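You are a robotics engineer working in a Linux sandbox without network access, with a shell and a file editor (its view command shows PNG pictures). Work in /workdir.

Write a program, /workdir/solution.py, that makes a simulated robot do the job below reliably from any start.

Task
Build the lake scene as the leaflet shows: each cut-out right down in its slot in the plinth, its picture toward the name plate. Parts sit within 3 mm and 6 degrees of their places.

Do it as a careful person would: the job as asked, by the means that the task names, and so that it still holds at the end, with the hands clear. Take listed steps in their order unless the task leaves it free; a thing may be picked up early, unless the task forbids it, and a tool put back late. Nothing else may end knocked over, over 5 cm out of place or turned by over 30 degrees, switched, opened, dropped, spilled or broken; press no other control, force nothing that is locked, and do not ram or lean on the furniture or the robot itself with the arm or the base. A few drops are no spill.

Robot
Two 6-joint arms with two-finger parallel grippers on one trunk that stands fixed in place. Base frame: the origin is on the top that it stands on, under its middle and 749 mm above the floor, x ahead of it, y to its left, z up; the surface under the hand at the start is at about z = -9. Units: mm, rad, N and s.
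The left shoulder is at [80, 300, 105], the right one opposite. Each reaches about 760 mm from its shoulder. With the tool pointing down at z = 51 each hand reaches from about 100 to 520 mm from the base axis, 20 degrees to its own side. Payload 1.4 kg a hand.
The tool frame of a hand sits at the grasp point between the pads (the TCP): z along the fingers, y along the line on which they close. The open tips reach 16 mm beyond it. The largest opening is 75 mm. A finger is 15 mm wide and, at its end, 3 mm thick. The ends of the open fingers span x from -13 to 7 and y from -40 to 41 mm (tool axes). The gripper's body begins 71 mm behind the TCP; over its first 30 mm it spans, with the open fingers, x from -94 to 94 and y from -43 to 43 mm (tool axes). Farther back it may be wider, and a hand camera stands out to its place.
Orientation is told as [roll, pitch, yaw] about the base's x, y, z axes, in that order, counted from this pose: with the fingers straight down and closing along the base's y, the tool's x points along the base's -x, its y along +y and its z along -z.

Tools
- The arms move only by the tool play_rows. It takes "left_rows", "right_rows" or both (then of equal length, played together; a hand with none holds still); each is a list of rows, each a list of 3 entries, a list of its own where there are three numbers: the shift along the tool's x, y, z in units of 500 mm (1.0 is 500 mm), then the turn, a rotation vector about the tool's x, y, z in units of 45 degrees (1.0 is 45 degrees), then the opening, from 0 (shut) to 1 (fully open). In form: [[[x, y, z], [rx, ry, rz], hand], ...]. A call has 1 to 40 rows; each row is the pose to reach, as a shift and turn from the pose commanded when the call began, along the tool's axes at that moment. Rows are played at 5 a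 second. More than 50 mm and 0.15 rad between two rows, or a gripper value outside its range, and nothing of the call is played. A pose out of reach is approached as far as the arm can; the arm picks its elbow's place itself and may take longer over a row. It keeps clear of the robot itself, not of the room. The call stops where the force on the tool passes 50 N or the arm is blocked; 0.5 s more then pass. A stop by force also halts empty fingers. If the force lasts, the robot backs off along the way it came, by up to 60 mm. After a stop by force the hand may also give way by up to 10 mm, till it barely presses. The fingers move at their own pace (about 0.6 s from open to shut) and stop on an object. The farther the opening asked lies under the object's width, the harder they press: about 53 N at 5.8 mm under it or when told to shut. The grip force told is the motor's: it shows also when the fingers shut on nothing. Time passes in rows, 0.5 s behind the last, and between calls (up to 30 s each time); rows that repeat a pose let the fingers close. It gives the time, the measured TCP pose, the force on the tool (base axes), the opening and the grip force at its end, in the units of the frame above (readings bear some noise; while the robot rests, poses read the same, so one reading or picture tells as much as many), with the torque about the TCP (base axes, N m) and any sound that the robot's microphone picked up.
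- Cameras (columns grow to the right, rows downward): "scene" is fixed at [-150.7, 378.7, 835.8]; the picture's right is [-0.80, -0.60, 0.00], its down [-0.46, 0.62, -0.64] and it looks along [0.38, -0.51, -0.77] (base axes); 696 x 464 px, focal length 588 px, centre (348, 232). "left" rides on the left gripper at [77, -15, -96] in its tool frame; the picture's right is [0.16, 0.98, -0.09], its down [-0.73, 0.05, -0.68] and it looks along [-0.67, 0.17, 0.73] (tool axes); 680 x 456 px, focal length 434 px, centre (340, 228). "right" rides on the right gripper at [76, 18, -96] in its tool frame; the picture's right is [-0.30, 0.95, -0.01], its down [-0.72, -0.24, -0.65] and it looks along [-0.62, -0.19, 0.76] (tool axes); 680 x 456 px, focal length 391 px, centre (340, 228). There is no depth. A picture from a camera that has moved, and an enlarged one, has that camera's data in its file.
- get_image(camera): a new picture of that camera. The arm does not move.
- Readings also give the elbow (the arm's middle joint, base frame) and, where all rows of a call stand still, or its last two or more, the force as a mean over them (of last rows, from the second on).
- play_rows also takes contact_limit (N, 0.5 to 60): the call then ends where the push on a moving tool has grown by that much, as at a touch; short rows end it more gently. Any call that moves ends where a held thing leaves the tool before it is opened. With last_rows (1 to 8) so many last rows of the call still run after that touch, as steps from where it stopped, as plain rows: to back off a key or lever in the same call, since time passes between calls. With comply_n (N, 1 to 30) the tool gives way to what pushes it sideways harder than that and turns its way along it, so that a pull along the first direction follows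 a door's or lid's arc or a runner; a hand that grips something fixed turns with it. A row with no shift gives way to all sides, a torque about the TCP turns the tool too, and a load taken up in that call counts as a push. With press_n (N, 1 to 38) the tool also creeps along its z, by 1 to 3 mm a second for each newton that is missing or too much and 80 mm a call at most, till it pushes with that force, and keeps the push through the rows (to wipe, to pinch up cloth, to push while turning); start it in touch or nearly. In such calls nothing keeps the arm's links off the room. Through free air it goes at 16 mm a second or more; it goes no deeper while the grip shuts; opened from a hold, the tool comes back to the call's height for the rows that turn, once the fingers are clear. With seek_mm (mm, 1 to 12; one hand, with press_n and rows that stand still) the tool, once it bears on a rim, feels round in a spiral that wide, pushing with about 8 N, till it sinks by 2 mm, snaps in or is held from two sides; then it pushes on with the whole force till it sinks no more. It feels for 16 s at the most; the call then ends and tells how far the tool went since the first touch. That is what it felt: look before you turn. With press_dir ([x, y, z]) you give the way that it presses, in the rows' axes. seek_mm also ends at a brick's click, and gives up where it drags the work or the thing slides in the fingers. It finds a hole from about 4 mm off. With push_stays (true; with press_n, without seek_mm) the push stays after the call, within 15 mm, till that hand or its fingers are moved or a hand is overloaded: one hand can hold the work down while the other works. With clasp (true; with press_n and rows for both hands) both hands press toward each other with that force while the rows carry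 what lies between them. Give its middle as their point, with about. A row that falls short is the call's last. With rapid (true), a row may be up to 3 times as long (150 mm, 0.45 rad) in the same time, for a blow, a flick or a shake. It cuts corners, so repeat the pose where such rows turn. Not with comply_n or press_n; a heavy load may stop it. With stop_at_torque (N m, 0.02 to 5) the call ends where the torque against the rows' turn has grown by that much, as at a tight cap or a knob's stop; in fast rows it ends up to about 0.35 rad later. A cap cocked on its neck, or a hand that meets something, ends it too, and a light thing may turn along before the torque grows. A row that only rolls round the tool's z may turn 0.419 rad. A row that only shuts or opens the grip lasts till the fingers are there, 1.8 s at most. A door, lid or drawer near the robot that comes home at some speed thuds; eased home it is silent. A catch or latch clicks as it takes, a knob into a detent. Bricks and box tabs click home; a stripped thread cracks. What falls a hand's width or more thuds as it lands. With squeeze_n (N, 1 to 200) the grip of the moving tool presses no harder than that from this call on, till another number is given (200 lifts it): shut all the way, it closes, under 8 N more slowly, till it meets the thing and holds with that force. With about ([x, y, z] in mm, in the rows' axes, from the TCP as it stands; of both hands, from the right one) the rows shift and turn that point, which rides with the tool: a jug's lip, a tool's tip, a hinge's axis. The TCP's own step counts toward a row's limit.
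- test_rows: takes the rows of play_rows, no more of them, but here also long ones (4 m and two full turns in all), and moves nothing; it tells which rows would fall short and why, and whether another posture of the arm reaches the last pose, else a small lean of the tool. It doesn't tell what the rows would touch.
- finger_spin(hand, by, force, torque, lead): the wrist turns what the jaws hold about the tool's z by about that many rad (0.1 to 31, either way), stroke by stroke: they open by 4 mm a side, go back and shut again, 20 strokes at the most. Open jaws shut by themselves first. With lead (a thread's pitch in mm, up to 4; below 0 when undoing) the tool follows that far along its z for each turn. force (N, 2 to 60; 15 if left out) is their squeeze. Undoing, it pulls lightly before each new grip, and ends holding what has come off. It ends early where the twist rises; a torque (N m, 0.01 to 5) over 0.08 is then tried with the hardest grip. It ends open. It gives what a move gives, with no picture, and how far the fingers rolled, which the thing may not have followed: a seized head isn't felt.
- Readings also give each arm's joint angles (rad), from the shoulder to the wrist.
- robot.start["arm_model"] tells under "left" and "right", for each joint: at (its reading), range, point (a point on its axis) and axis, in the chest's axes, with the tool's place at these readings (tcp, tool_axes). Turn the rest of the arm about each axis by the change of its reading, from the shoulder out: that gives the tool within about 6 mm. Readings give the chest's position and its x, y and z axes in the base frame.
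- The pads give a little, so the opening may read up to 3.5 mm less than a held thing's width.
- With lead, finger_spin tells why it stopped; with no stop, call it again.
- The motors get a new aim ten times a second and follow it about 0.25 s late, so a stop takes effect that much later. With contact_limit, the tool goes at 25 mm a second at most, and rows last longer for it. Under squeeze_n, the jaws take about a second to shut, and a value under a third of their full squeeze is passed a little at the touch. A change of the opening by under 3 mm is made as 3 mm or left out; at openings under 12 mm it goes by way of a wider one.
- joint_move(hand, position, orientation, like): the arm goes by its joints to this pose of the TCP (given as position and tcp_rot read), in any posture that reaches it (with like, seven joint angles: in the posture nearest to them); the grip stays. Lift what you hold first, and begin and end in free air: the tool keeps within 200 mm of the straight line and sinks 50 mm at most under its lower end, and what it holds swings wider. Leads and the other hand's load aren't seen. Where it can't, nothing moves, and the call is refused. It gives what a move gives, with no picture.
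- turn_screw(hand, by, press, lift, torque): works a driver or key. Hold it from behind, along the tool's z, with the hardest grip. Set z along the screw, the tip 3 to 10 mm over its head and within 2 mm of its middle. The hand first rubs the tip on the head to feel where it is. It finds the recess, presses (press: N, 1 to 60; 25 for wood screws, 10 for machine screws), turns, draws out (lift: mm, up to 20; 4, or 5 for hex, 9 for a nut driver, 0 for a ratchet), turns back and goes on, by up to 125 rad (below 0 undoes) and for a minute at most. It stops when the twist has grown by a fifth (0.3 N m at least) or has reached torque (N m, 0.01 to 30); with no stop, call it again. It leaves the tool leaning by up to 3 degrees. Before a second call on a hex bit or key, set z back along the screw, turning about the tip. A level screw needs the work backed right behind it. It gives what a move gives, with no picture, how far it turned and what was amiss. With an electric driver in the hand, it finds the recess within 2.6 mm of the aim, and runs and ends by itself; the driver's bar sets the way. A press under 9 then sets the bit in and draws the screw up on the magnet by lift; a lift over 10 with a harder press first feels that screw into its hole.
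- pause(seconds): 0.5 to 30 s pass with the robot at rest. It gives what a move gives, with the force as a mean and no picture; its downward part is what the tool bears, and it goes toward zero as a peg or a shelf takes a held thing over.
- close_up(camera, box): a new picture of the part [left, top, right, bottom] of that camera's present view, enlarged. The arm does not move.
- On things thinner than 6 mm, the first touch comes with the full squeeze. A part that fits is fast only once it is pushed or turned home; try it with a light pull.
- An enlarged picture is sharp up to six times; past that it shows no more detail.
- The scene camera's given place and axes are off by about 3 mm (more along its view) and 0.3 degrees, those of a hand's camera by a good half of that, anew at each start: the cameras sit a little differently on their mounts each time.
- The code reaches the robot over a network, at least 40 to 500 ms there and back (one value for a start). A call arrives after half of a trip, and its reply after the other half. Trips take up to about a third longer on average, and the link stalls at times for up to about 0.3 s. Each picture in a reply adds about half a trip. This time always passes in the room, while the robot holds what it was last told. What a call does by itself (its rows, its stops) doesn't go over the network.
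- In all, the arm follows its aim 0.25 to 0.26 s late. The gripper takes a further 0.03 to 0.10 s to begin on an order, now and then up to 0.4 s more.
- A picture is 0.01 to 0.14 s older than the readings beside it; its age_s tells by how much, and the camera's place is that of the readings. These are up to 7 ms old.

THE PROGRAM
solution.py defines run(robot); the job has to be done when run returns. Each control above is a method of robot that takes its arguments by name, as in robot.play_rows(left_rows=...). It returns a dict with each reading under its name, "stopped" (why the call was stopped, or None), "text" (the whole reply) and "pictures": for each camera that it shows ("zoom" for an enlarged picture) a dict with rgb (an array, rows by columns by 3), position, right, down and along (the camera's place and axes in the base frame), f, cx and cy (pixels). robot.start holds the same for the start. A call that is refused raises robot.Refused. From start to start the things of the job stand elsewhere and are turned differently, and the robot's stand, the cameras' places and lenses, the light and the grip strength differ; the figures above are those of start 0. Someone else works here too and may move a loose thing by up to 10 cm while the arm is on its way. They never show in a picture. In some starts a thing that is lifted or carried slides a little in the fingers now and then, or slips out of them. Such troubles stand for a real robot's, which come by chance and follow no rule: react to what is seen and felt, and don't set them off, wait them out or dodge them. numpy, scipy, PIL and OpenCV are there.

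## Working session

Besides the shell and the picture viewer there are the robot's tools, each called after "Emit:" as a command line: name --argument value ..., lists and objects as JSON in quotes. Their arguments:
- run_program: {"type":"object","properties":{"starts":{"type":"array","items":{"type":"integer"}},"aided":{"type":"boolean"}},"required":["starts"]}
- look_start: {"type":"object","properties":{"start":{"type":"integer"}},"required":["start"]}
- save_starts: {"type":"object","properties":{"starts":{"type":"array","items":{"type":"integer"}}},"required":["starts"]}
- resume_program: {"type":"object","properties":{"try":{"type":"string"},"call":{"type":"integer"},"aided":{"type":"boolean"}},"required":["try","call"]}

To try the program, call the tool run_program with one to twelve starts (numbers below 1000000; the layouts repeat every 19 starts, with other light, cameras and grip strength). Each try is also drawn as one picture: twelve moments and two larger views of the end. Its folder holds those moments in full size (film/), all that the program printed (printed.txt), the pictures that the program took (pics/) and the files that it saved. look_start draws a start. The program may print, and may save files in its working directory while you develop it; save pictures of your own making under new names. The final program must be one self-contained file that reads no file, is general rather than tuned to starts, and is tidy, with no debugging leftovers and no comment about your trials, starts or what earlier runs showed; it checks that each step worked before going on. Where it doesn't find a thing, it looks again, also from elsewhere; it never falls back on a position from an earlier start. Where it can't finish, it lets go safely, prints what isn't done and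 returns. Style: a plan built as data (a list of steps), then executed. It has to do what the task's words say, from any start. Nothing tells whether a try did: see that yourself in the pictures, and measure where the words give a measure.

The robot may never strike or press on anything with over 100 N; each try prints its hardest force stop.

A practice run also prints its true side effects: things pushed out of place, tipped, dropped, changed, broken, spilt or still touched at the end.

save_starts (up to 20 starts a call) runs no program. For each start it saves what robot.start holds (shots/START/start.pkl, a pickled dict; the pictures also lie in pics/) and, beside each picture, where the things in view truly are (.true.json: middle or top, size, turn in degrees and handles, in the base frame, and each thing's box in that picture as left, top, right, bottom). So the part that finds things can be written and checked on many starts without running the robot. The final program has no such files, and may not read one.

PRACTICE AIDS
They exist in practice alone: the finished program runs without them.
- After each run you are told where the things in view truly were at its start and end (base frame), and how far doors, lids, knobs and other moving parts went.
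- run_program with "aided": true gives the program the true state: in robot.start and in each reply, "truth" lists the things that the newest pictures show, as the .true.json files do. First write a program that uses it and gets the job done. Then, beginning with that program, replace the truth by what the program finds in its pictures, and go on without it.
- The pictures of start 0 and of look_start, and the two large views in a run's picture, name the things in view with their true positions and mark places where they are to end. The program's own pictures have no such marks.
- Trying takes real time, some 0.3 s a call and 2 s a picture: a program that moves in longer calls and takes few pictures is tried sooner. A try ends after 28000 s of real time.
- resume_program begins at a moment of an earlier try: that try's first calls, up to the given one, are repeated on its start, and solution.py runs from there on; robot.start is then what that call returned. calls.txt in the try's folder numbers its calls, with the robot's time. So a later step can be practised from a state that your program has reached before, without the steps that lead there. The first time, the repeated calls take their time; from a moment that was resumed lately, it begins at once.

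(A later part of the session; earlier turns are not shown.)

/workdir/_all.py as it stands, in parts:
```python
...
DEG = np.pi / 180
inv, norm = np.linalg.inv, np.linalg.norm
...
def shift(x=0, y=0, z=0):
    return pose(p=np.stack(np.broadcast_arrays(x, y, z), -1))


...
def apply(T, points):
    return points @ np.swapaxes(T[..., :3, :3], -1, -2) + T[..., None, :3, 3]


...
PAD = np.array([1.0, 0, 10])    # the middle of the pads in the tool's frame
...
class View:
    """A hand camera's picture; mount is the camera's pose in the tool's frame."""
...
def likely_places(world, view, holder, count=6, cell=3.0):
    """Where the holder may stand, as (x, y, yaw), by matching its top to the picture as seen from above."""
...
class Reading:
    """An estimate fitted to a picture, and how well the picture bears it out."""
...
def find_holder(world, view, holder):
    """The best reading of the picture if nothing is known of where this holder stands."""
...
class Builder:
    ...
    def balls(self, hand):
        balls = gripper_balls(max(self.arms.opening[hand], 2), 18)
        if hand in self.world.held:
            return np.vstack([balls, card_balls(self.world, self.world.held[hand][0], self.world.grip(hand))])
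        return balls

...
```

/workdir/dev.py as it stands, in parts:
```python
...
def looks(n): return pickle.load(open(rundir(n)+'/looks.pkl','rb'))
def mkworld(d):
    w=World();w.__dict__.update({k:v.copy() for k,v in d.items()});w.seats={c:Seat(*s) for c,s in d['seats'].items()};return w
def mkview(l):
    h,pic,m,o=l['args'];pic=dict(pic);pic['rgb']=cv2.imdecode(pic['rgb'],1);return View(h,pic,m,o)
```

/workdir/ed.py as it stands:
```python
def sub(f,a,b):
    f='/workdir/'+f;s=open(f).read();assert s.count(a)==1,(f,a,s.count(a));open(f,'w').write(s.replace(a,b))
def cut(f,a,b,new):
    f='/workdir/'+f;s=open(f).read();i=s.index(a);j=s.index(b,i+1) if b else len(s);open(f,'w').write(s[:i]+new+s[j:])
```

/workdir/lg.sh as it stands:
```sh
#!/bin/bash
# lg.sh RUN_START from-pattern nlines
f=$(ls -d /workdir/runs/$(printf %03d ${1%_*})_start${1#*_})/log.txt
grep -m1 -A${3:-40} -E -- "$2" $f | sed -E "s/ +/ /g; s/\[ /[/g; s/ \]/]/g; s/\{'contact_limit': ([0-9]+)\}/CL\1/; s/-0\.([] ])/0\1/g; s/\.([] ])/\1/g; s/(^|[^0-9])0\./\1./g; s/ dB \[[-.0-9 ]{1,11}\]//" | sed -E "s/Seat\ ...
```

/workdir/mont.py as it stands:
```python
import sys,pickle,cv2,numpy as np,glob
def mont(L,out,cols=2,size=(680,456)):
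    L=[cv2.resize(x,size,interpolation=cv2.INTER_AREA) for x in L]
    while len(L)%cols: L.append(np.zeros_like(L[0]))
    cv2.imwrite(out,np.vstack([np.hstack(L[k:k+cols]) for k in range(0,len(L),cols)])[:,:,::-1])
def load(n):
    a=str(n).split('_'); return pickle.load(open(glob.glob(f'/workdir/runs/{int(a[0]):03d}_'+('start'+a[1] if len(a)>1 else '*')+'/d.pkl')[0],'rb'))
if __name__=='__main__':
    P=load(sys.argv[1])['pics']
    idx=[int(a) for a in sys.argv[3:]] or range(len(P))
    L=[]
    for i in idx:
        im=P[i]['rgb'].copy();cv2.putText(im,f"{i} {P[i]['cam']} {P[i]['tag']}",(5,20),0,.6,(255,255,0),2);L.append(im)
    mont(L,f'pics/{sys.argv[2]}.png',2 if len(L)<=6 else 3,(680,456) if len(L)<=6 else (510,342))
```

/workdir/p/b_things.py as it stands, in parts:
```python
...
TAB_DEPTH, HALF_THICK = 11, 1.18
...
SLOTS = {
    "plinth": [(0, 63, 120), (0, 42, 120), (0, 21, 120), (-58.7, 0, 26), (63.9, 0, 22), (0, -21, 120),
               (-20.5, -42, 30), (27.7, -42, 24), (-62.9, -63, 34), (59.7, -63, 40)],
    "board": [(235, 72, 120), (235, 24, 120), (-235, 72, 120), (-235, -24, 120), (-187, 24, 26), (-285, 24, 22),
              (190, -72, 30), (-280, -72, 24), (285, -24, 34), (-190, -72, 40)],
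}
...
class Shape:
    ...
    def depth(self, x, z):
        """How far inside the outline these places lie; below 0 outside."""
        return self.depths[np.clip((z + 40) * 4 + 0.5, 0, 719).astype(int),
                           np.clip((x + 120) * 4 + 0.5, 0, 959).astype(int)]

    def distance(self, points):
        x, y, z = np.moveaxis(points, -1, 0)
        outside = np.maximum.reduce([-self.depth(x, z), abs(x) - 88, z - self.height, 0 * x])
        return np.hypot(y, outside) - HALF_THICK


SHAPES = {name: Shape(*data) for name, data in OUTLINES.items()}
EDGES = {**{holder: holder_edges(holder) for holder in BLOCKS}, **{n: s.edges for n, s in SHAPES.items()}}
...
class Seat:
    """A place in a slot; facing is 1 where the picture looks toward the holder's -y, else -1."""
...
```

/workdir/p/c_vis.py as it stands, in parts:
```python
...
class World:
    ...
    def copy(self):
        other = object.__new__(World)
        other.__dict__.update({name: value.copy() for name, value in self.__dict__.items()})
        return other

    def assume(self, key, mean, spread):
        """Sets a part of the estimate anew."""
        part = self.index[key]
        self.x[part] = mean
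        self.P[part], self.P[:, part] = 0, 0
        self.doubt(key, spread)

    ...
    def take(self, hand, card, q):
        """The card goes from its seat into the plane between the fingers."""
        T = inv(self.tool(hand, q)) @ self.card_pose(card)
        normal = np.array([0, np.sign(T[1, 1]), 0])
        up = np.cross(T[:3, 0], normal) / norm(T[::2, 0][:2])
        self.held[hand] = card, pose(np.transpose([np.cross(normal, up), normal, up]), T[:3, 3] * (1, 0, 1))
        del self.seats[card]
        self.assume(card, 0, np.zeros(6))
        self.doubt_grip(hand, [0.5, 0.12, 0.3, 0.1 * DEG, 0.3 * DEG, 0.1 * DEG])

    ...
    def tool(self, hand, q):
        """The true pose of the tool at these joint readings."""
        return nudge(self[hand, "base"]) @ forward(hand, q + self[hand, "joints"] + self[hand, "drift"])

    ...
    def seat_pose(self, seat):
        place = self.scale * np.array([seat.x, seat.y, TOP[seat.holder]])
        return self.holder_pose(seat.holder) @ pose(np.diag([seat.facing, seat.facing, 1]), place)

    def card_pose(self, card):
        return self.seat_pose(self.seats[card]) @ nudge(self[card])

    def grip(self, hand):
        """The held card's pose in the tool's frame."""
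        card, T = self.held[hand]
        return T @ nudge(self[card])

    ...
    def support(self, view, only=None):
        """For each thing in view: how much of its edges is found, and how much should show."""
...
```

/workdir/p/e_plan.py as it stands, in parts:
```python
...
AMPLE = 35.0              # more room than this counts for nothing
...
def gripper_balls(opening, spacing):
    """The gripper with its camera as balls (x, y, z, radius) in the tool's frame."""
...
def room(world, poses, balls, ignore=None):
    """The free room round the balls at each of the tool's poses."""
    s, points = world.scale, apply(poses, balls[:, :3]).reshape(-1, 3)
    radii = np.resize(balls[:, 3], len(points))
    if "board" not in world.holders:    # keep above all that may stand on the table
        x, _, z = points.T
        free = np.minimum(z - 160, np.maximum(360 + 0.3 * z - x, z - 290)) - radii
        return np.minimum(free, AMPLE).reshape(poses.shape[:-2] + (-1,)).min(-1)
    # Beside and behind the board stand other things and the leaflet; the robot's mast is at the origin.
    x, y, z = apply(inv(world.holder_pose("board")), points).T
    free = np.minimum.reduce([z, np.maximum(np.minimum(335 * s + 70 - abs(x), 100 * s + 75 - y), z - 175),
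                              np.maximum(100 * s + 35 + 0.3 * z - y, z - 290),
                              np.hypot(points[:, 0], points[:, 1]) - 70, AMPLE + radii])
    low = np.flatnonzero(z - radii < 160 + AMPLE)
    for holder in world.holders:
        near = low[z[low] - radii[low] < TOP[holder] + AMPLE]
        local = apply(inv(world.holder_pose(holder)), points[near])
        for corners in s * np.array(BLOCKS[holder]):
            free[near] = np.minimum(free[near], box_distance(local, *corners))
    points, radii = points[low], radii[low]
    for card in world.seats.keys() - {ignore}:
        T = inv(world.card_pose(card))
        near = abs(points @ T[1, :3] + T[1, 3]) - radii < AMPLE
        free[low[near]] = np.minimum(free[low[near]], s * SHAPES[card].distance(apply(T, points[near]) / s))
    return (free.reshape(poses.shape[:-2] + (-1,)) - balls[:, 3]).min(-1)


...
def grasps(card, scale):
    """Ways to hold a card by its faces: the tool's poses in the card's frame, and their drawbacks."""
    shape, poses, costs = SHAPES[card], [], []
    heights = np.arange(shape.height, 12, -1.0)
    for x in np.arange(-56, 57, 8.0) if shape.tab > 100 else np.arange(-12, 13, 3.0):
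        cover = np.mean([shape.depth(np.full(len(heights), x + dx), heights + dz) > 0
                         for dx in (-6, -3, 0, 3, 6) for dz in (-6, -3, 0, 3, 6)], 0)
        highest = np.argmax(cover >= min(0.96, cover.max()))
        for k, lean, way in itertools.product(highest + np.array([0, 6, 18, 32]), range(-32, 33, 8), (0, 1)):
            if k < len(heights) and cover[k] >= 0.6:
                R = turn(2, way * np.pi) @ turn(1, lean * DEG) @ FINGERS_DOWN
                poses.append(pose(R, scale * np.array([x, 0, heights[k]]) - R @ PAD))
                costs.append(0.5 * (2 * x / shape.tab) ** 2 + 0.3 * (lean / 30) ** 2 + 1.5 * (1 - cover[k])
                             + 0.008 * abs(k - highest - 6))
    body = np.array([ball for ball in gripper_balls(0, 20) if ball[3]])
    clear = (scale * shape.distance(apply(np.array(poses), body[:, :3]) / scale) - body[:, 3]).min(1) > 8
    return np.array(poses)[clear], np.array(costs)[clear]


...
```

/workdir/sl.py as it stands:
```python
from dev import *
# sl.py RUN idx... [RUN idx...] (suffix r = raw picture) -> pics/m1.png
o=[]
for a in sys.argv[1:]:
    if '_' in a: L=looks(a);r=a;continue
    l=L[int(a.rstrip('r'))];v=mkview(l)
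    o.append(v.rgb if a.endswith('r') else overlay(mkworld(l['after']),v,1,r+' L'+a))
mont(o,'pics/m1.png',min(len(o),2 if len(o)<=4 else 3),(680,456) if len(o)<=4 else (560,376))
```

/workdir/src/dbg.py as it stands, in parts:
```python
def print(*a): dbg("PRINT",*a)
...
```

Emit:
run_program --starts '[0,13,16,1,2,3,4,8]' --aided true

```text
start 0: the program ran to its end; ended at 602 s after 303 calls; force stops 0; side effects: none; picture: runs/019_start0/film.png
truly, at the start (base frame, mm): slotted plinth middle [229.0, -66.0, 12.0], turned -27.0 degrees; sky cut-out middle [351.0, -268.0, 63.0], turned -85.0 degrees; mountain cut-out middle [305.0, -272.0, 49.0], turned 95.0 degrees; hill cut-out middle [309.0, 167.0, 33.0], turned 95.0 degrees; maple cut-out middle [270.0, 119.0, 53.0], turned -85.0 degrees; pine cut-out middle [260.0, 210.0, 48.0], turned 95.0 degrees; lake cut-out middle [220.0, 159.0, 20.0], turned 95.0 degrees; boat cut-out middle [212.0, -239.0, 37.0], turned 95.0 degrees; swan cut-out middle [171.0, 198.0, 28.0], turned -85.0 degrees; reed cut-out middle [265.0, -323.0, 28.0], turned 95.0 degrees; tent cut-out middle [179.0, 113.0, 23.0], turned 95.0 degrees; lake scene leaflet middle [535.0, -71.0, 121.0], turned -78.0 degrees; lake scene work board middle [262.0, -57.0, 2.0], turned -85.0 degrees
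truly, at the end (base frame, mm): slotted plinth middle [230.0, -66.0, 12.0], turned -27.0 degrees; sky cut-out middle [257.0, -14.0, 75.0], turned -27.0 degrees; mountain cut-out middle [248.0, -32.0, 60.0], turned -28.0 degrees; hill cut-out middle [239.0, -49.0, 44.0], turned -27.0 degrees; maple cut-out middle [181.0, -41.0, 64.0], turned -28.0 degrees; pine cut-out middle [282.0, -93.0, 60.0], turned -27.0 degrees; lake cut-out middle [221.0, -84.0, 32.0], turned -27.0 degrees; boat cut-out middle [195.0, -92.0, 49.0], turned -28.0 degrees; swan cut-out middle [233.0, -112.0, 39.0], turned -27.0 degrees; reed cut-out middle [152.0, -92.0, 39.0], turned -27.0 degrees; tent cut-out middle [252.0, -144.0, 35.0], turned -27.0 degrees; label middle [120.0, -763.0, 67.0], turned -85.0 degrees; label feeder middle [168.0, -758.0, 29.0], turned -85.0 degrees

start 13: the program ran to its end; ended at 1021 s after 623 calls; force stops 1, the hardest at 50 N; side effects: none; picture: runs/019_start13/film.png
truly, at the start (base frame, mm): slotted plinth middle [268.0, -57.0, 18.0], turned -104.0 degrees; sky cut-out middle [339.0, -310.0, 69.0], turned -96.0 degrees; mountain cut-out middle [380.0, 128.0, 54.0], turned 84.0 degrees; hill cut-out middle [292.0, -306.0, 38.0], turned 84.0 degrees; maple cut-out middle [332.0, 87.0, 58.0], turned -96.0 degrees; pine cut-out middle [340.0, 179.0, 54.0], turned 84.0 degrees; lake cut-out middle [291.0, 137.0, 26.0], turned 84.0 degrees; swan cut-out middle [250.0, 184.0, 33.0], turned -96.0 degrees; reed cut-out middle [243.0, -348.0, 33.0], turned 84.0 degrees; tent cut-out middle [242.0, 99.0, 29.0], turned 84.0 degrees; lake scene work board middle [292.0, -84.0, 8.0], turned -96.0 degrees; lake scene leaflet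 middle [573.0, -5.0, 129.0], turned -110.0 degrees
truly, at the end (base frame, mm): slotted plinth middle [272.0, -58.0, 18.0], turned -104.0 degrees; sky cut-out middle [332.0, -74.0, 80.0], turned -104.0 degrees; mountain cut-out middle [310.0, -68.0, 65.0], turned -104.0 degrees; hill cut-out middle [291.0, -63.0, 49.0], turned -104.0 degrees; maple cut-out middle [286.0, -5.0, 69.0], turned -104.0 degrees; pine cut-out middle [258.0, -117.0, 65.0], turned -104.0 degrees; lake cut-out middle [253.0, -53.0, 37.0], turned -104.0 degrees; boat cut-out middle [239.0, -30.0, 54.0], turned -104.0 degrees; swan cut-out middle [228.0, -73.0, 45.0], turned -104.0 degrees; reed cut-out middle [229.0, 13.0, 45.0], turned -104.0 degrees; tent cut-out middle [201.0, -98.0, 40.0], turned -104.0 degrees; label feeder middle [66.0, -756.0, 34.0], turned -96.0 degrees

start 16: the program ran to its end; ended at 575 s after 397 calls; force stops 0; side effects: none; picture: runs/019_start16/film.png
truly, at the start (base frame, mm): slotted plinth middle [273.0, -158.0, 16.0], turned -97.0 degrees; sky cut-out middle [333.0, -387.0, 70.0], turned -96.0 degrees; mountain cut-out middle [283.0, -382.0, 54.0], turned 84.0 degrees; hill cut-out middle [378.0, 78.0, 37.0], turned 84.0 degrees; maple cut-out middle [328.0, 35.0, 59.0], turned -96.0 degrees; pine cut-out middle [336.0, 132.0, 54.0], turned 84.0 degrees; lake cut-out middle [283.0, 88.0, 24.0], turned 84.0 degrees; boat cut-out middle [193.0, -327.0, 43.0], turned 84.0 degrees; swan cut-out middle [241.0, 138.0, 32.0], turned -96.0 degrees; reed cut-out middle [231.0, -426.0, 33.0], turned 84.0 degrees; tent cut-out middle [231.0, 48.0, 28.0], turned 84.0 degrees; mat cleaner bottle middle [532.0, 254.0, 63.0],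 turned 19.0 degrees; brush pot middle [87.0, -624.0, 41.0], turned 61.0 degrees; label feeder middle [54.0, -817.0, 31.0], turned -96.0 degrees; label middle [7.0, -812.0, 69.0], turned -96.0 degrees; lake scene leaflet middle [537.0, -284.0, 132.0], turned -99.0 degrees
truly, at the end (base frame, mm): slotted plinth middle [273.0, -158.0, 16.0], turned -97.0 degrees; sky cut-out middle [339.0, -166.0, 82.0], turned -97.0 degrees; mountain cut-out middle [312.0, -163.0, 66.0], turned -97.0 degrees; hill cut-out middle [294.0, -161.0, 49.0], turned -97.0 degrees; maple cut-out middle [280.0, -101.0, 71.0], turned -97.0 degrees; pine cut-out middle [266.0, -221.0, 66.0], turned -97.0 degrees; lake cut-out middle [253.0, -155.0, 36.0], turned -97.0 degrees; boat cut-out middle [234.0, -133.0, 54.0], turned -97.0 degrees; swan cut-out middle [229.0, -180.0, 45.0], turned -97.0 degrees; reed cut-out middle [218.0, -90.0, 44.0], turned -97.0 degrees; tent cut-out middle [204.0, -210.0, 40.0], turned -97.0 degrees; brush pot middle [87.0, -624.0, 41.0], turned 61.0 degrees; label middle [7.0, -812.0, 69.0], turned -96.0 degrees; label feeder middle [54.0, -817.0, 31.0], turned -96.0 degrees

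start 1: the program ran to its end; ended at 1898 s after 1561 calls; force stops 3, the hardest at 53 N; side effects: none; picture: runs/019_start1/film.png
truly, at the start (base frame, mm): slotted plinth middle [297.0, 17.0, 18.0], turned -95.0 degrees; sky cut-out middle [366.0, -218.0, 70.0], turned -91.0 degrees; mountain cut-out middle [318.0, -218.0, 55.0], turned 89.0 degrees; hill cut-out middle [372.0, 229.0, 38.0], turned 89.0 degrees; maple cut-out middle [327.0, 184.0, 59.0], turned -91.0 degrees; pine cut-out middle [327.0, 277.0, 54.0], turned 89.0 degrees; lake cut-out middle [281.0, 230.0, 26.0], turned 89.0 degrees; swan cut-out middle [236.0, 275.0, 33.0], turned -91.0 degrees; reed cut-out middle [272.0, -264.0, 34.0], turned 89.0 degrees; tent cut-out middle [234.0, 188.0, 29.0], turned 89.0 degrees; gold mist bottle middle [307.0, -457.0, 66.0], turned 40.0 degrees; lake scene leaflet middle [548.0, 57.0, 119.0], turned -97.0 degrees; lake scene work board middle [300.0, 6.0, 8.0], turned -91.0 degrees
truly, at the end (base frame, mm): slotted plinth middle [308.0, 38.0, 18.0], turned -101.0 degrees; sky cut-out middle [370.0, 26.0, 81.0], turned -101.0 degrees; mountain cut-out middle [345.0, 31.0, 66.0], turned -101.0 degrees; hill cut-out middle [374.0, 231.0, 38.0], turned -91.0 degrees; maple cut-out middle [330.0, 184.0, 59.0], turned -91.0 degrees; pine cut-out middle [329.0, 277.0, 54.0], turned 89.0 degrees; lake cut-out middle [283.0, 231.0, 26.0], turned 89.0 degrees; boat cut-out middle [229.0, -173.0, 43.0], turned 89.0 degrees; swan cut-out middle [238.0, 276.0, 33.0], turned -91.0 degrees; reed cut-out middle [273.0, -264.0, 34.0], turned 89.0 degrees; tent cut-out middle [236.0, 189.0, 29.0], turned 89.0 degrees; gold mist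 bottle middle [307.0, -457.0, 66.0], turned 40.0 degrees; lake scene work board middle [301.0, 7.0, 8.0], turned -91.0 degrees; lake scene leaflet middle [548.0, 57.0, 119.0], turned -97.0 degrees; label feeder middle [128.0, -681.0, 34.0], turned -91.0 degrees

start 2: the program ran to its end; ended at 615 s after 378 calls; force stops 0; side effects: none; picture: runs/019_start2/film.png
truly, at the start (base frame, mm): slotted plinth middle [328.0, -79.0, 15.0], turned 89.0 degrees; sky cut-out middle [414.0, -300.0, 69.0], turned -86.0 degrees; mountain cut-out middle [364.0, -303.0, 54.0], turned 94.0 degrees; hill cut-out middle [379.0, 166.0, 37.0], turned 94.0 degrees; maple cut-out middle [338.0, 116.0, 58.0], turned -86.0 degrees; lake cut-out middle [284.0, 160.0, 24.0], turned 94.0 degrees; boat cut-out middle [265.0, -265.0, 42.0], turned 94.0 degrees; swan cut-out middle [233.0, 202.0, 31.0], turned -86.0 degrees; reed cut-out middle [319.0, -356.0, 32.0], turned 94.0 degrees; tent cut-out middle [240.0, 112.0, 27.0], turned 94.0 degrees; lake scene work board middle [324.0, -72.0, 4.0], turned -86.0 degrees; lake scene leaflet middle [596.0, -91.0, 124.0], turned -77.0 degrees; mat cleaner bottle middle [631.0, 259.0, 62.0], turned -17.0 degrees
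truly, at the end (base frame, mm): slotted plinth middle [325.0, -79.0, 15.0], turned 89.0 degrees; sky cut-out middle [259.0, -78.0, 81.0], turned 89.0 degrees; mountain cut-out middle [285.0, -78.0, 65.0], turned 89.0 degrees; hill cut-out middle [304.0, -79.0, 49.0], turned 88.0 degrees; maple cut-out middle [323.0, -137.0, 70.0], turned 89.0 degrees; pine cut-out middle [326.0, -15.0, 65.0], turned 89.0 degrees; lake cut-out middle [345.0, -79.0, 35.0], turned 89.0 degrees; boat cut-out middle [366.0, -100.0, 54.0], turned 89.0 degrees; swan cut-out middle [367.0, -54.0, 44.0], turned 89.0 degrees; reed cut-out middle [386.0, -142.0, 44.0], turned 89.0 degrees; tent cut-out middle [389.0, -21.0, 39.0], turned 89.0 degrees; label middle [164.0, -774.0, 68.0], turned -86.0 degrees; label feeder middle [212.0, -771.0, 30.0], turned -86.0 degrees

start 3: the program ran to its end; ended at 537 s after 376 calls; force stops 0; side effects: none; picture: runs/019_start3/film.png
truly, at the start (base frame, mm): slotted plinth middle [307.0, -112.0, 16.0], turned -91.0 degrees; sky cut-out middle [403.0, -324.0, 68.0], turned -83.0 degrees; mountain cut-out middle [348.0, 118.0, 53.0], turned -83.0 degrees; hill cut-out middle [356.0, -329.0, 37.0], turned -83.0 degrees; maple cut-out middle [309.0, 68.0, 57.0], turned -83.0 degrees; lake cut-out middle [257.0, 107.0, 24.0], turned 97.0 degrees; boat cut-out middle [260.0, -298.0, 42.0], turned 97.0 degrees; swan cut-out middle [207.0, 145.0, 32.0], turned -83.0 degrees; reed cut-out middle [316.0, -382.0, 32.0], turned 97.0 degrees; tent cut-out middle [217.0, 59.0, 27.0], turned 97.0 degrees; lake scene work board middle [306.0, -111.0, 6.0], turned -83.0 degrees; lake scene leaflet middle [557.0, -45.0, 125.0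], turned -93.0 degrees
truly, at the end (base frame, mm): slotted plinth middle [307.0, -112.0, 16.0], turned -91.0 degrees; sky cut-out middle [369.0, -114.0, 79.0], turned -91.0 degrees; mountain cut-out middle [347.0, -113.0, 64.0], turned -91.0 degrees; hill cut-out middle [327.0, -112.0, 48.0], turned -91.0 degrees; maple cut-out middle [308.0, -57.0, 68.0], turned -91.0 degrees; pine cut-out middle [305.0, -172.0, 64.0], turned -91.0 degrees; lake cut-out middle [287.0, -111.0, 36.0], turned -91.0 degrees; boat cut-out middle [268.0, -92.0, 53.0], turned -91.0 degrees; swan cut-out middle [267.0, -136.0, 43.0], turned -91.0 degrees; reed cut-out middle [249.0, -51.0, 43.0], turned -91.0 degrees; tent cut-out middle [246.0, -167.0, 39.0], turned -92.0 degrees; label middle [183.0, -821.0, 70.0], turned -83.0 degrees; label feeder middle [231.0, -815.0, 32.0], turned -83.0 degrees

start 4: the program ran to its end; ended at 687 s after 412 calls; force stops 1, the hardest at 50 N; side effects: none; picture: runs/019_start4/film.png
truly, at the start (base frame, mm): slotted plinth middle [240.0, -26.0, 20.0], turned -50.0 degrees; sky cut-out middle [336.0, -291.0, 75.0], turned -97.0 degrees; mountain cut-out middle [287.0, -285.0, 59.0], turned 83.0 degrees; hill cut-out middle [390.0, 175.0, 42.0], turned 83.0 degrees; maple cut-out middle [338.0, 133.0, 63.0], turned -97.0 degrees; pine cut-out middle [348.0, 230.0, 58.0], turned 84.0 degrees; lake cut-out middle [294.0, 186.0, 28.0], turned 83.0 degrees; swan cut-out middle [252.0, 238.0, 36.0], turned -97.0 degrees; reed cut-out middle [234.0, -329.0, 37.0], turned 83.0 degrees; tent cut-out middle [242.0, 147.0, 32.0], turned 83.0 degrees; brush pot middle [564.0, 357.0, 45.0], turned -95.0 degrees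; lake scene work board middle [291.0, -50.0, 9.0], turned -97.0 degrees; lake scene leaflet middle [558.0, 2.0, 136.0], turned -103.0 degrees
truly, at the end (base frame, mm): slotted plinth middle [240.0, -26.0, 20.0], turned -50.0 degrees; sky cut-out middle [290.0, 17.0, 86.0], turned -50.0 degrees; mountain cut-out middle [272.0, 0.0, 71.0], turned -50.0 degrees; hill cut-out middle [256.0, -13.0, 53.0], turned -50.0 degrees; maple cut-out middle [201.0, 17.0, 75.0], turned -50.0 degrees; pine cut-out middle [282.0, -75.0, 71.0], turned -50.0 degrees; lake cut-out middle [224.0, -39.0, 40.0], turned -50.0 degrees; boat cut-out middle [195.0, -38.0, 59.0], turned -50.0 degrees; swan cut-out middle [226.0, -74.0, 49.0], turned -50.0 degrees; reed cut-out middle [152.0, -20.0, 49.0], turned -50.0 degrees; tent cut-out middle [231.0, -113.0, 44.0], turned -50.0 degrees

start 8: the program ran to its end; ended at 125 s after 47 calls; force stops 0; side effects: none; picture: runs/019_start8/film.png
truly, at the start (base frame, mm): slotted plinth middle [313.0, -136.0, 13.0], turned -96.0 degrees; sky cut-out middle [377.0, -376.0, 67.0], turned -93.0 degrees; mountain cut-out middle [396.0, 82.0, 51.0], turned 87.0 degrees; hill cut-out middle [329.0, -374.0, 35.0], turned 87.0 degrees; maple cut-out middle [349.0, 37.0, 55.0], turned -93.0 degrees; pine cut-out middle [352.0, 133.0, 51.0], turned 87.0 degrees; lake cut-out middle [303.0, 86.0, 22.0], turned 87.0 degrees; boat cut-out middle [237.0, -325.0, 39.0], turned 87.0 degrees; swan cut-out middle [258.0, 133.0, 29.0], turned -93.0 degrees; reed cut-out middle [280.0, -420.0, 30.0], turned 87.0 degrees; tent cut-out middle [254.0, 44.0, 25.0], turned 87.0 degrees; brush pot middle [503.0, -386.0, 39.0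], turned 95.0 degrees; mat cleaner bottle middle [593.0, 306.0, 61.0], turned -84.0 degrees; lake scene work board middle [316.0, -144.0, 3.0], turned -93.0 degrees; lake scene leaflet middle [585.0, -47.0, 130.0], turned -91.0 degrees
truly, at the end (base frame, mm): slotted plinth middle [313.0, -136.0, 13.0], turned -96.0 degrees; sky cut-out middle [377.0, -376.0, 67.0], turned -93.0 degrees; mountain cut-out middle [396.0, 82.0, 51.0], turned 87.0 degrees; hill cut-out middle [329.0, -374.0, 35.0], turned 87.0 degrees; maple cut-out middle [349.0, 37.0, 55.0], turned -93.0 degrees; pine cut-out middle [352.0, 133.0, 51.0], turned 87.0 degrees; lake cut-out middle [303.0, 86.0, 22.0], turned 87.0 degrees; boat cut-out middle [237.0, -325.0, 39.0], turned 87.0 degrees; swan cut-out middle [258.0, 133.0, 29.0], turned -93.0 degrees; reed cut-out middle [280.0, -420.0, 30.0], turned 87.0 degrees; tent cut-out middle [254.0, 44.0, 25.0], turned 87.0 degrees; lake scene leaflet middle [585.0, -47.0, 130.0], turned -91.0 degrees; lake scene work board middle [316.0, -144.0, 3.0], turned -93.0 degrees; mat cleaner bottle middle [593.0, 306.0, 61.0], turned -84.0 degrees; label middle [77.0, -823.0, 67.0], turned -93.0 degrees; label feeder middle [125.0, -826.0, 29.0], turned -93.0 degrees
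```

```bash
cd /workdir && cat > sm.py <<'E'
import sys,glob,re
# sm.py RUN : one-line summary of each start
for d in sorted(glob.glob(f'/workdir/runs/{int(sys.argv[1]):03d}_*'),key=lambda d:int(d.split('start')[1])):
    o=[];taps=0;mode=None
    for l in open(d+'/log.txt'):
        w=l.split()
        if l.startswith('== pick'): o.append(' '+w[2][:3]+w[3][0].upper())
        elif l.startswith('== place'): taps=0;mode='p'
        elif l.startswith('TAP'): taps+=1
        elif l.startswith('== seen'): o.append((f'x{taps}' if taps>1 else '')+('' if w[3]=='True' else '(BAD)'))
        elif l.startswith('PRINT'): o.append(' <'+l[6:70].strip()+'>')
        elif 'LOST' in l or 'WRONG' in l: o.append(f' [{w[0]}{"L" if "LOST" in l else "W"}]')
        elif re.match(r'\S*(Error|Trouble|Refused)',l): o.append(' !!'+l[:90].strip())
        elif l.startswith('cpu'): o.append(' cpu'+w[1][:3])
    print(d.split('start')[1]+':',''.join(o)[:int(sys.argv[2]) if len(sys.argv)>2 else 520])
E
python3 sm.py 19
```

```text
0:  skyR mouR hilR mapR pinR lakR boaR swaR reeR tenR cpu32.
1:  skyR mouR hilL <the left hand was stopped: stopped in row 3 (left hand): the for> <the hill does not enter the slot> <the hill does not enter the slot> <the hill does not enter the slot> <the hill does not enter the slot> <the hill does not enter the slot> <the hill does not enter the slot> <the hill does not enter the slot> <the left hand was stopped: stopped in row 4 (left hand): the for> <the hill does not enter the slot> <the left hand was stopped: stopped in row 4 (left hand): the for> <the hill does not ente
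2:  skyR mouR hilL mapR mapR pinL lakR boaR swaL swaL reeR tenL cpu34.
3:  skyR mouR hilR mapL pinR pinR lakR lakR boaR swaR reeR tenR cpu39.
4:  skyR mouR hilL mapL pinL lakL <the left hand was stopped: stopped in row 3 (left hand): the for> lakL boaR swaL reeR tenL tenL cpu37.
8:  [L3W] [L4L] [L5L] [L6L] [L7L] [L8L] !!<run_path>.Trouble: the cut-outs in the racks could not be told apart <not be told apart")> !!<run_path>.Trouble: the cut-outs in the racks could not be told apart cpu23.
13:  skyR mouL hilR mapL pinL lakL <the left hand was stopped: stopped in row 4 (left hand): the for> lakL boaR swaL <no viewpoint for the left hand> swaR [L99L] <the board is not where it was> swaR [L103L] <the board is not where it was> swaL <no viewpoint for the left hand> swaL <no viewpoint for the left hand> swaR reeR tenL tenL <no viewpoint for the left hand> tenR cpu69.
16:  skyR mouR hilL hilL mapR pinL pinR lakL lakL boaR swaR reeR tenR cpu40.
```

```bash
cd /workdir && ./lg.sh 19_1 '== pick hill' 34 165 | grep -v '^ c.*at \[' ; ./lg.sh 19_4 '== pick lake' 14 165 | tail -9;./lg.sh 19_13 '== pick lake' 14 165 | tail -8; grep -h STOP runs/019_start4/log.txt | cut -c60-; ./lg.sh 19_8 '== find_pl' 30 150 | grep -v '^ c' | head -10
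```

```text
== pick hill left ('board', x=-235, y=72, f-1) pad[-15.2 42.6] lean-8
 c87 r n19 t166 lag [2.2 -2.8 -.6] F [0 1 -4] w 7.0 
 c88 l n15 t170 lag [-.5 1.3 1.1] F [0 1 2] w 18.1 
 L26 c89 boar:.90/93 hill:.88/40 dP [-.5 .6 0] 
 c90 l n4 t172 lag [-1 .1 -.1] F [-5 1 -3] w 18.1 
 L27 c91 boar:.89/86 hill:.67/46 
 c92 l n1 t173 lag [.6 .3 .2] F [0 0 1] w 18.1 
 c93 l n5 t174 lag [-.2 .1 -.4] F [3 -1 1] w 18.1 CL25 
 L28 c94 boar:.92/67 hill:.61/45 
 c95 l n1 t176 lag [-.1 .2 .4] F [2 -1 1] w 18.1 
 c96 l n3 t177 lag [.6 -1 -.1] F [-2 0 0] w .7 
 L29 c97 boar:.95/94 hill:.98/20 
 L30 c99 boar:.89/114 hill:.51/37 | grip [0 0 0 0 0 0] true[-1.2 -1.3 .7]t0/0 
== place hill left ('plinth', x=0, y=21, f1)
 c100 l n15 t184 lag [.6 .8 -.3] F [-2 1 -3] w .7 
 c101 l n15 t187 lag [-.2 -1.7 -.5] F [-1 3 -1] w .7 
 L31 c102 boar:.84/65 hill:.21/37 plin:.89/167 | grip [0 0 0 0 0 0] true[-1 1.8 0]t5/5 
 L32 c104 boar:.85/52 hill:.44/37 plin:.75/157 | grip [0 0 0 0 0 0] true[-.2 1.6 -.1]t0/0 
 L33 c106 boar:.88/52 hill:.84/37 plin:.77/164 | grip [-4.2 0 9.4 0 2 0] true[3.9 1.7 -9.4]t0/2 
 c190 l n6 t328 lag [-.6 .2 -1] F [1 0 1] w 18.0 CL25 
 L56 c191 boar:.91/137 lake:.78/77 
 c192 l n1 t330 lag [-1 .4 .3] F [2 -2 -1] w 18.0 
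 c193 l n3 t331 lag [0 -.6 .1] F [-1 0 0] w 1.2 
 L57 c194 boar:.94/141 lake:.96/36 
 c195 l n7 t334 at [.3 -.1 24.1 .2 .1 .1] F [0 1 -1] w 1.2 
 L58 c196 boar:.90/163 lake:.92/46 | grip [0 0 0 0 0 0] true[.4 -.6 .8]t0/0 
== place lake left ('plinth', x=0, y=-21, f1)
 c197 l n14 t338 lag [-1.1 .3 -.2] F [-3 2 -4] w 1.2 
 L55 c182 boar:.91/157 lake:.83/60 plin:1.00/13 
 c183 l n1 t327 lag [.4 0 .7] F [-1 1 0] w 17.8 
 c184 l n3 t328 lag [0 -.2 .3] F [0 0 1] w 1.1 
 L56 c185 boar:.94/182 lake:.97/34 plin:.99/14 
 c186 l n7 t331 at [.7 -.4 24.1 0 .2 0] F [0 -1 -1] w 1.1 
 L57 c187 boar:.88/195 lake:.81/43 plin:.99/15 | grip [.1 0 0 0 0 0] true[.7 .7 .5]t0/0 
== place lake left ('plinth', x=0, y=-21, f1)
 c188 l n16 t336 lag [-.8 .4 1.1] F [3 -3 2] w 1.1 
  4. 15.] w 1.2  STOP stopped in row 3 (left hand): the force on the tool passed its limit at 50 N (the readings are from after the stop); the commanded pose is now the measured one
== find_plinth 
 L0 c6 
 L1 c8 
== find_racks 
 L2 c10 plin:.95/238 dP [1.7 -1 -.5] 
== read_racks 
 L3 c12 boar:.74/74 plin:.98/284 dP [-.8 .3 -.5] WRONG board [-65.7 5.6] 
 L4 c14 boar:.21/131 boat:.00/43 sky:.13/77 WRONG board [-65.7 5.6] LOST ['board']
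 L5 c17 boar:.54/89 boat:.05/42 plin:.97/160 reed:.00/68 sky:.21/95 WRONG board [-65.7 5.6] LOST ['board']
 L6 c19 boar:.42/27 boat:.03/46 plin:.98/241 reed:.01/68 sky:.09/98 WRONG board [-65.7 5.6] LOST ['board']
```

```bash
cd /workdir && ./lg.sh 19_4 '== place lake' 18 125 | tail -15;./lg.sh 19_13 '== place lake' 12 125 | tail -6; ./lg.sh 19_1 ' L33 ' 5 120 | tail -4; python3 sl.py 19_1 28 29 30 32 19_8 2 3
```

```text
 c200 l n5 t344 at [0 -.6 25.5 0 -.2 .5] F [0 1 0] w 1.2 
 L60 c201 boar:.89/94 lake:.96/46 plin:.90/102 | grip [0 0 0 0 0 0] true[-.5 .1 0]t1/1 
 c202 l n2 t346 at [.9 .6 20.5 .2 -.3 .1] F [1 -4 9] w 1.2 
 c203 l n1 t347 at [.9 .8 19.6 .4 -.7 0] F [1 -3 14] w 1.2 
 c204 l n1 t348 at [.7 1.6 19.3 .6 -.4 0] F [-1 -1 15] w 1.2 
 c205 l n1 t349 at [.7 2.2 19.3 .7 -.2 -.1] F [1 -1 16] w 1.2 
 L61 c206 boar:.85/79 lake:.79/46 plin:.89/109 | grip [0 0 0 0 0 0] true[-1 .1 1.2]t1/1 
 c207 l n1 t350 at [.1 2.5 18.3 .6 -.4 -.1] F [-2 1 22] w 1.2 
 c208 l n1 t352 at [-.4 2 17.4 .6 -.3 -.2] F [-2 2 25] w 1.2 
 c209 l n1 t352 at [-.2 3.1 15 .6 0 0] F [-2 0 26] w 1.2 
 c210 l n1 t353 at [-.3 1.7 14.6 .6 0 -.2] F [-1 2 27] w 1.2 
 c211 l n4 t355 at [.9 -.2 11.5 .1 -.9 -.3] F [0 1 36] w 1.2 
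 c212 l n3 t356 at [.1 1 16.9 .4 -.3 -.2] F [-2 3 23] w 1.2 
 c213 l n1 t358 at [.4 .8 14.6 .4 -.3 -.2] F [-1 0 25] w 1.2 
 c214 l n1 t358 at [.3 .2 14.2 0 -.1 -.2] F [-1 4 25] w 1.2 
 c194 l n1 t345 at [.3 1.2 17.6 .2 0 0] F [-2 5 2] w 1.1 
 L60 c195 lake:.96/43 plin:.83/122 | grip [.1 -.1 -.1 0 0 0] true[-.5 -.1 .9]t0/0 
 c196 l n1 t347 at [1.1 1.7 17.1 .8 -.4 .1] F [1 -2 13] w 1.1 
 c197 l n1 t348 at [.8 1.6 16.6 .6 -.4 .2] F [-1 4 12] w 1.1 
 c198 l n1 t349 at [1 1.3 16.1 .4 -.3 .2] F [0 5 15] w 1.1 
 c199 l n1 t350 at [1.5 1 16 .5 -.3 0] F [1 -1 18] w 1.1 
 c108 l n1 t193 at [-3.5 1.4 18 .9 .6 -.1] F [-2 1 17] w .7 
 c109 l n1 t194 at [-3.1 1.1 17.6 .4 .6 -.1] F [-2 3 22] w .7 
 c110 l n1 t195 at [-3.2 -.5 15.6 .3 .8 -.2] F [-2 2 26] w .7 
 c111 l n5 t196 at [-3.5 -1.4 11.1 .3 .7 -.1] F [0 2 35] w .7 
```

View /workdir/pics/m1.png

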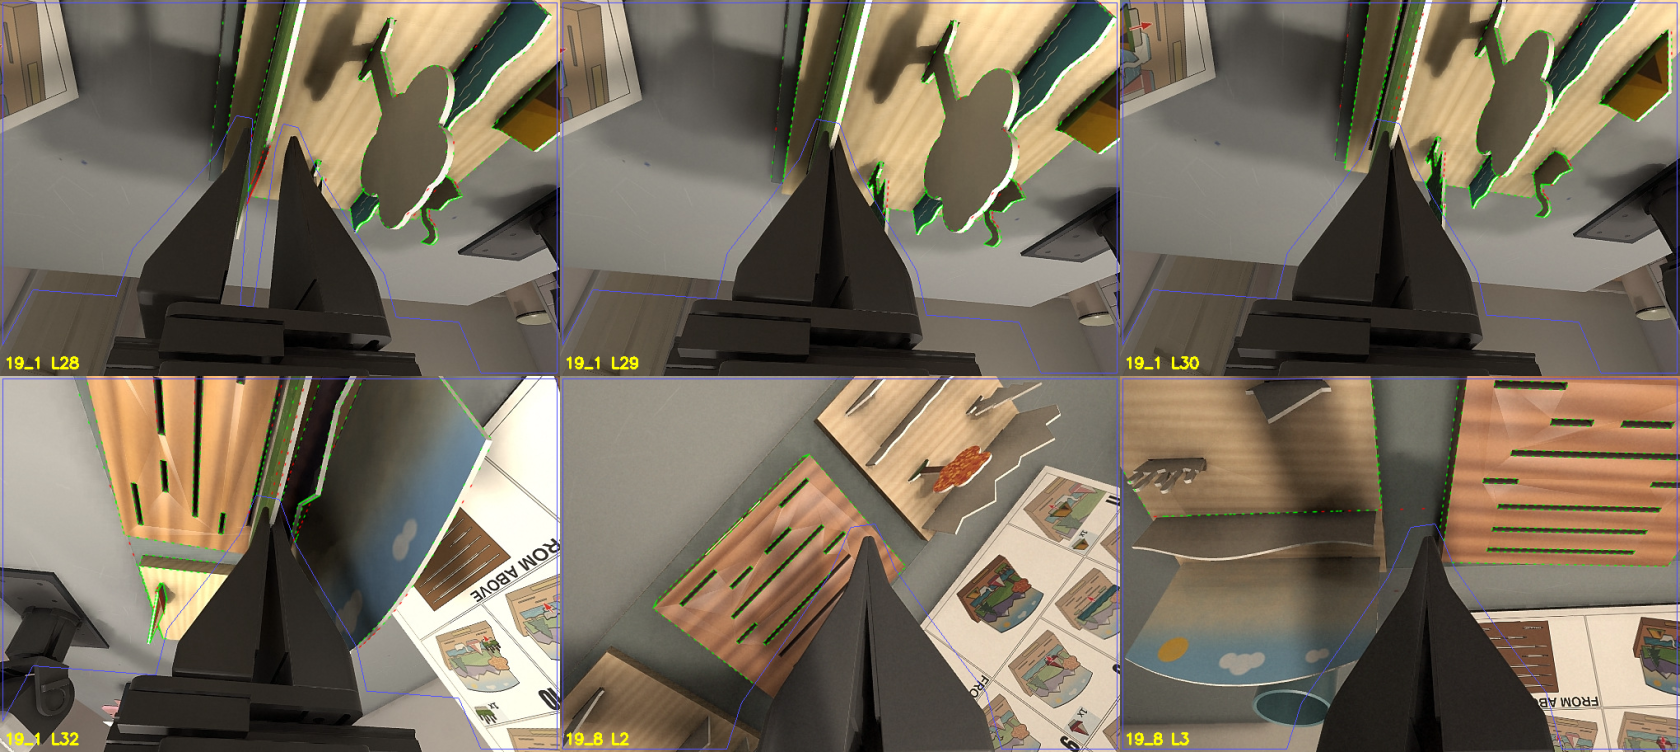

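```bash
cd /workdir && python3 - <<'E'
from ed import *
f='p/b_things.py'
cut(f,'    def distance(','SHAPES = ','''    def distance(self, points, side):
        """How far the points are from the card; below 0 where they have come through it from that side."""
        x, y, z = np.moveaxis(points, -1, 0)
        outside = np.maximum.reduce([-self.depth(x, z), abs(x) - 88, z - self.height])
        before = y * side - HALF_THICK
        return np.hypot(np.maximum(before, 0), np.maximum(outside, 0)) + np.minimum(np.maximum(before, outside), 0)


''')
f='p/e_plan.py'
cut(f,'    points, radii = points[low], radii[low]','    return (free.reshape','''    points, radii, cores = points[low], radii[low], apply(poses, balls[:, :3] * (1, 0, 1)).reshape(-1, 3)[low]
    for card in world.seats.keys() - {ignore}:
        T = inv(world.card_pose(card))
        side = np.sign(cores @ T[1, :3] + T[1, 3])
        near = side * (points @ T[1, :3] + T[1, 3]) - radii < AMPLE
        free[low[near]] = np.minimum(free[low[near]],
                                     s * SHAPES[card].distance(apply(T, points[near]) / s, side[near]))
''')
cut(f,'    body = np.array([ball','    return np.array(poses)[clear]','''    body = np.array([ball for ball in gripper_balls(0, 20) if ball[3]])
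    clear = (scale * shape.distance(apply(np.array(poses), body[:, :3]) / scale, 0) - body[:, 3]).min(1) > 5
''')
f='p/c_vis.py'
sub(f,'''        T = inv(self.tool(hand, q)) @ self.card_pose(card)
        normal''','''        def gap(x):
            self.x = x
            return (inv(self.card_pose(card)) @ self.tool(hand, q) @ (*PAD, 1))[1]

        x = self.x
        slopes = (np.array([gap(x + step) for step in 1e-5 * np.eye(len(x))]) - gap(x)) / 1e-5
        gain = self.P @ slopes / (slopes @ self.P @ slopes + 0.2 ** 2)
        self.x, self.P = x - gain * gap(x), self.P - np.outer(gain, slopes @ self.P)
        T = inv(self.tool(hand, q)) @ self.card_pose(card)
        normal''')
E
cat > t_a.py <<'E'
from dev import *
import re
for r in'0 2 3 4 13 16'.split():
    L=looks('19_'+r);o=[];last=None
    for i,l in enumerate(L):
        w=mkworld(l['after'])
        for h,(c,_) in w.held.items():
            if c in('lake','mountain','hill','boat','swan') and not mkworld(L[i-1]['after']).held:
                g=Seat('plinth',*SLOTS['plinth'][list(SHAPES).index(c)][:2],1)
                o.append(c[:3]+':%.1f'%room(w,w.seat_pose(g)@shift(z=np.arange(0,26,5))@inv(w.grip(h)),gripper_balls(2.4,8)).min())
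    print(r,*o)
for r in'0 1 2 3 4 13 16'.split():
    L=looks('19_'+r);o=[]
    for i,l in enumerate(L[:-1]):
        w=mkworld(l['after']);n=L[i+1]['after']['held']
        if n and not w.held:
            h,=n;c=n[h][0];q=w.last_q[h];T=inv(w.tool(h,q))@w.card_pose(c);m=w[h,'mount'][0]
            g=(inv(T)@(*PAD,1))[1]*T[1,1];w.take(h,c,q);o.append('%s%.1f/%.1f'%(h[0],g,w[h,'mount'][0]-m))
    print(r,*o)
l=looks('19_8')[2];w=mkworld(l['after']);v=mkview(l);t=w.copy();t.holders=['board','plinth']
for p in likely_places(w,v,'board'):
    t.assume('board',p,[40,40,10*DEG]);R=Reading(t,v,15,search=24)
    print('  ',np.array(p)/[1,1,DEG],R.world['board']/[1,1,DEG],round(R.score),R.support.get('board'))
E
python3 t_a.py
```

```text
0 mou:3.7 hil:6.7 lak:3.9 boa:14.5 swa:7.7
2 mou:-3.8 hil:5.3 lak:8.2 boa:16.3 swa:5.4 swa:2.1
3 mou:3.2 hil:8.0 lak:2.0 lak:5.5 boa:15.2 swa:5.2
4 mou:-3.7 hil:9.8 lak:-3.3 lak:8.8 boa:16.3 swa:6.2
13 mou:-5.1 hil:5.2 lak:-5.3 lak:7.4 boa:14.5 swa:5.8 swa:5.3 swa:7.5 swa:3.6
16 mou:-3.8 hil:0.9 hil:5.8 lak:-10.5 lak:9.2 boa:15.1 swa:1.6
0 r1.2/0.9 r0.1/0.1 r0.2/0.1 r0.7/0.2 r0.3/0.0 r0.0/0.0 r0.0/0.0 r-0.3/-0.0 r-0.1/-0.0 r-0.1/-0.0
1 r0.6/0.4 r0.1/0.0 l-2.0/-1.6
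2 r0.8/0.6 r0.1/0.0 l-1.0/-0.8 r0.1/0.0 r-0.2/-0.0 l0.1/0.0 r-0.0/-0.0 r0.2/0.0 l-0.2/-0.0 l-0.1/-0.0 r0.0/0.0 l-0.2/-0.0
3 r-0.0/-0.0 r0.0/0.0 r-0.2/-0.0 l-0.9/-0.7 r0.0/0.0 r-0.3/-0.0 r-0.2/-0.0 r0.1/0.0 r-0.4/-0.0 r-0.3/-0.0 r-0.1/-0.0 r-0.1/-0.0
4 r0.2/0.1 r0.0/0.0 l-1.5/-1.3 l-0.3/-0.1 l-0.4/-0.1 l-0.0/-0.0 l-0.2/-0.0 r0.2/0.0 l0.2/0.0 r-0.1/-0.0 l0.2/0.0 l0.2/0.0
13 r-0.5/-0.4 l0.3/0.3 r-0.2/-0.1 l0.1/0.0 l0.2/0.0 l0.2/0.0 l0.1/0.0 r-0.3/-0.1 l0.4/0.0 l-0.1/-0.0 l-0.2/-0.0 r-0.1/-0.0 r-0.1/-0.0 l0.2/0.0 l0.2/0.0 r0.1/0.0
16 r0.1/0.0 r-0.1/-0.0 l-0.4/-0.3 l-0.3/-0.1 r0.2/0.1 l0.0/0.0 r0.0/0.0 l-0.0/-0.0 l-0.1/-0.0 r0.0/0.0 r-0.0/-0.0 r-0.0/-0.0 r-0.1/-0.0
   [ 314.28 -140.77  -90.  ] [ 315.36 -141.21  -91.68] 132 [148.65 215.  ]
   [ 299.28 -137.77  -93.  ] [ 305.02 -141.01  -91.63] 101 [114.6  208.06]
   [ 278.28 -131.77  -99.  ] [ 295.4  -140.62  -91.75] 109 [109.28 180.84]
   [ 329.28 -140.77  -90.  ] [ 316.31 -141.23  -91.69] 132 [148.54 214.97]
   [ 314.28 -125.77  -90.  ] [ 315.26 -140.64  -91.64] 132 [148.61 215.  ]
   [ 263.28 -131.77 -102.  ] [ 295.79 -142.46  -91.15] 62 [ 65.   179.67]
```

```bash
cd /workdir && cat > t_a.py <<'E'
from dev import *
for r in'2 4 13 16'.split():
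    L=looks('19_'+r);o=[];last=None
    for i,l in enumerate(L):
        w=mkworld(l['after'])
        for c in w.seats: w[c][:]=0
        for h,(c,_) in w.held.items():
            if c in('lake','mountain') and not mkworld(L[i-1]['after']).held:
                g=Seat('plinth',*SLOTS['plinth'][list(SHAPES).index(c)][:2],1)
                o.append(c[:3]+':%.1f'%room(w,w.seat_pose(g)@shift(z=np.arange(0,26,5))@inv(w.grip(h)),gripper_balls(7,8)).min())
    print(r,*o)
L=looks('19_8');l=L[2];w=mkworld(l['after']);v=mkview(l)
print(mkworld(L[3]['before'])['board'],mkworld(L[3]['after'])['board'],find_holder(w,v,'board').world['board'])
h,p,m,o=l['args'];p=dict(p);p['rgb']=cv2.imread(sorted(glob.glob('runs/019_start8/pics/*right.png'))[3])[:,:,::-1].copy();v2=View(h,p,m,o)
print(abs(v2.rgb*1.-v.rgb).mean(),(v2.tones-v.tones).mean((0,1)),np.array(list(likely_places(w,v2,'board')))/[1,1,DEG])
im=[np.dstack([np.clip((x.tones[...,1]-.15)/.15,0,1)*255]*3).astype(np.uint8) for x in(v,v2)]
mont(im,'pics/m1.png',2,(510,342))
E
python3 t_a.py
```

```text
2 mou:-6.5 lak:8.2
4 mou:-6.4 lak:-3.5 lak:9.0
13 mou:-6.9 lak:-5.6 lak:7.4
16 mou:-6.5 lak:-10.5 lak:9.2
[ 316.46 -141.41   -1.6 ] [ 250.29 -138.42   -1.61] [ 315.36 -141.21   -1.6 ]
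1.5412259201926384 [-0.  0.  0.] [[ 314.28 -140.77  -90.  ]
 [ 299.28 -137.77  -93.  ]
 [ 278.28 -131.77  -99.  ]
 [ 329.28 -140.77  -90.  ]
 [ 314.28 -125.77  -90.  ]
 [ 263.28 -131.77 -102.  ]]
```

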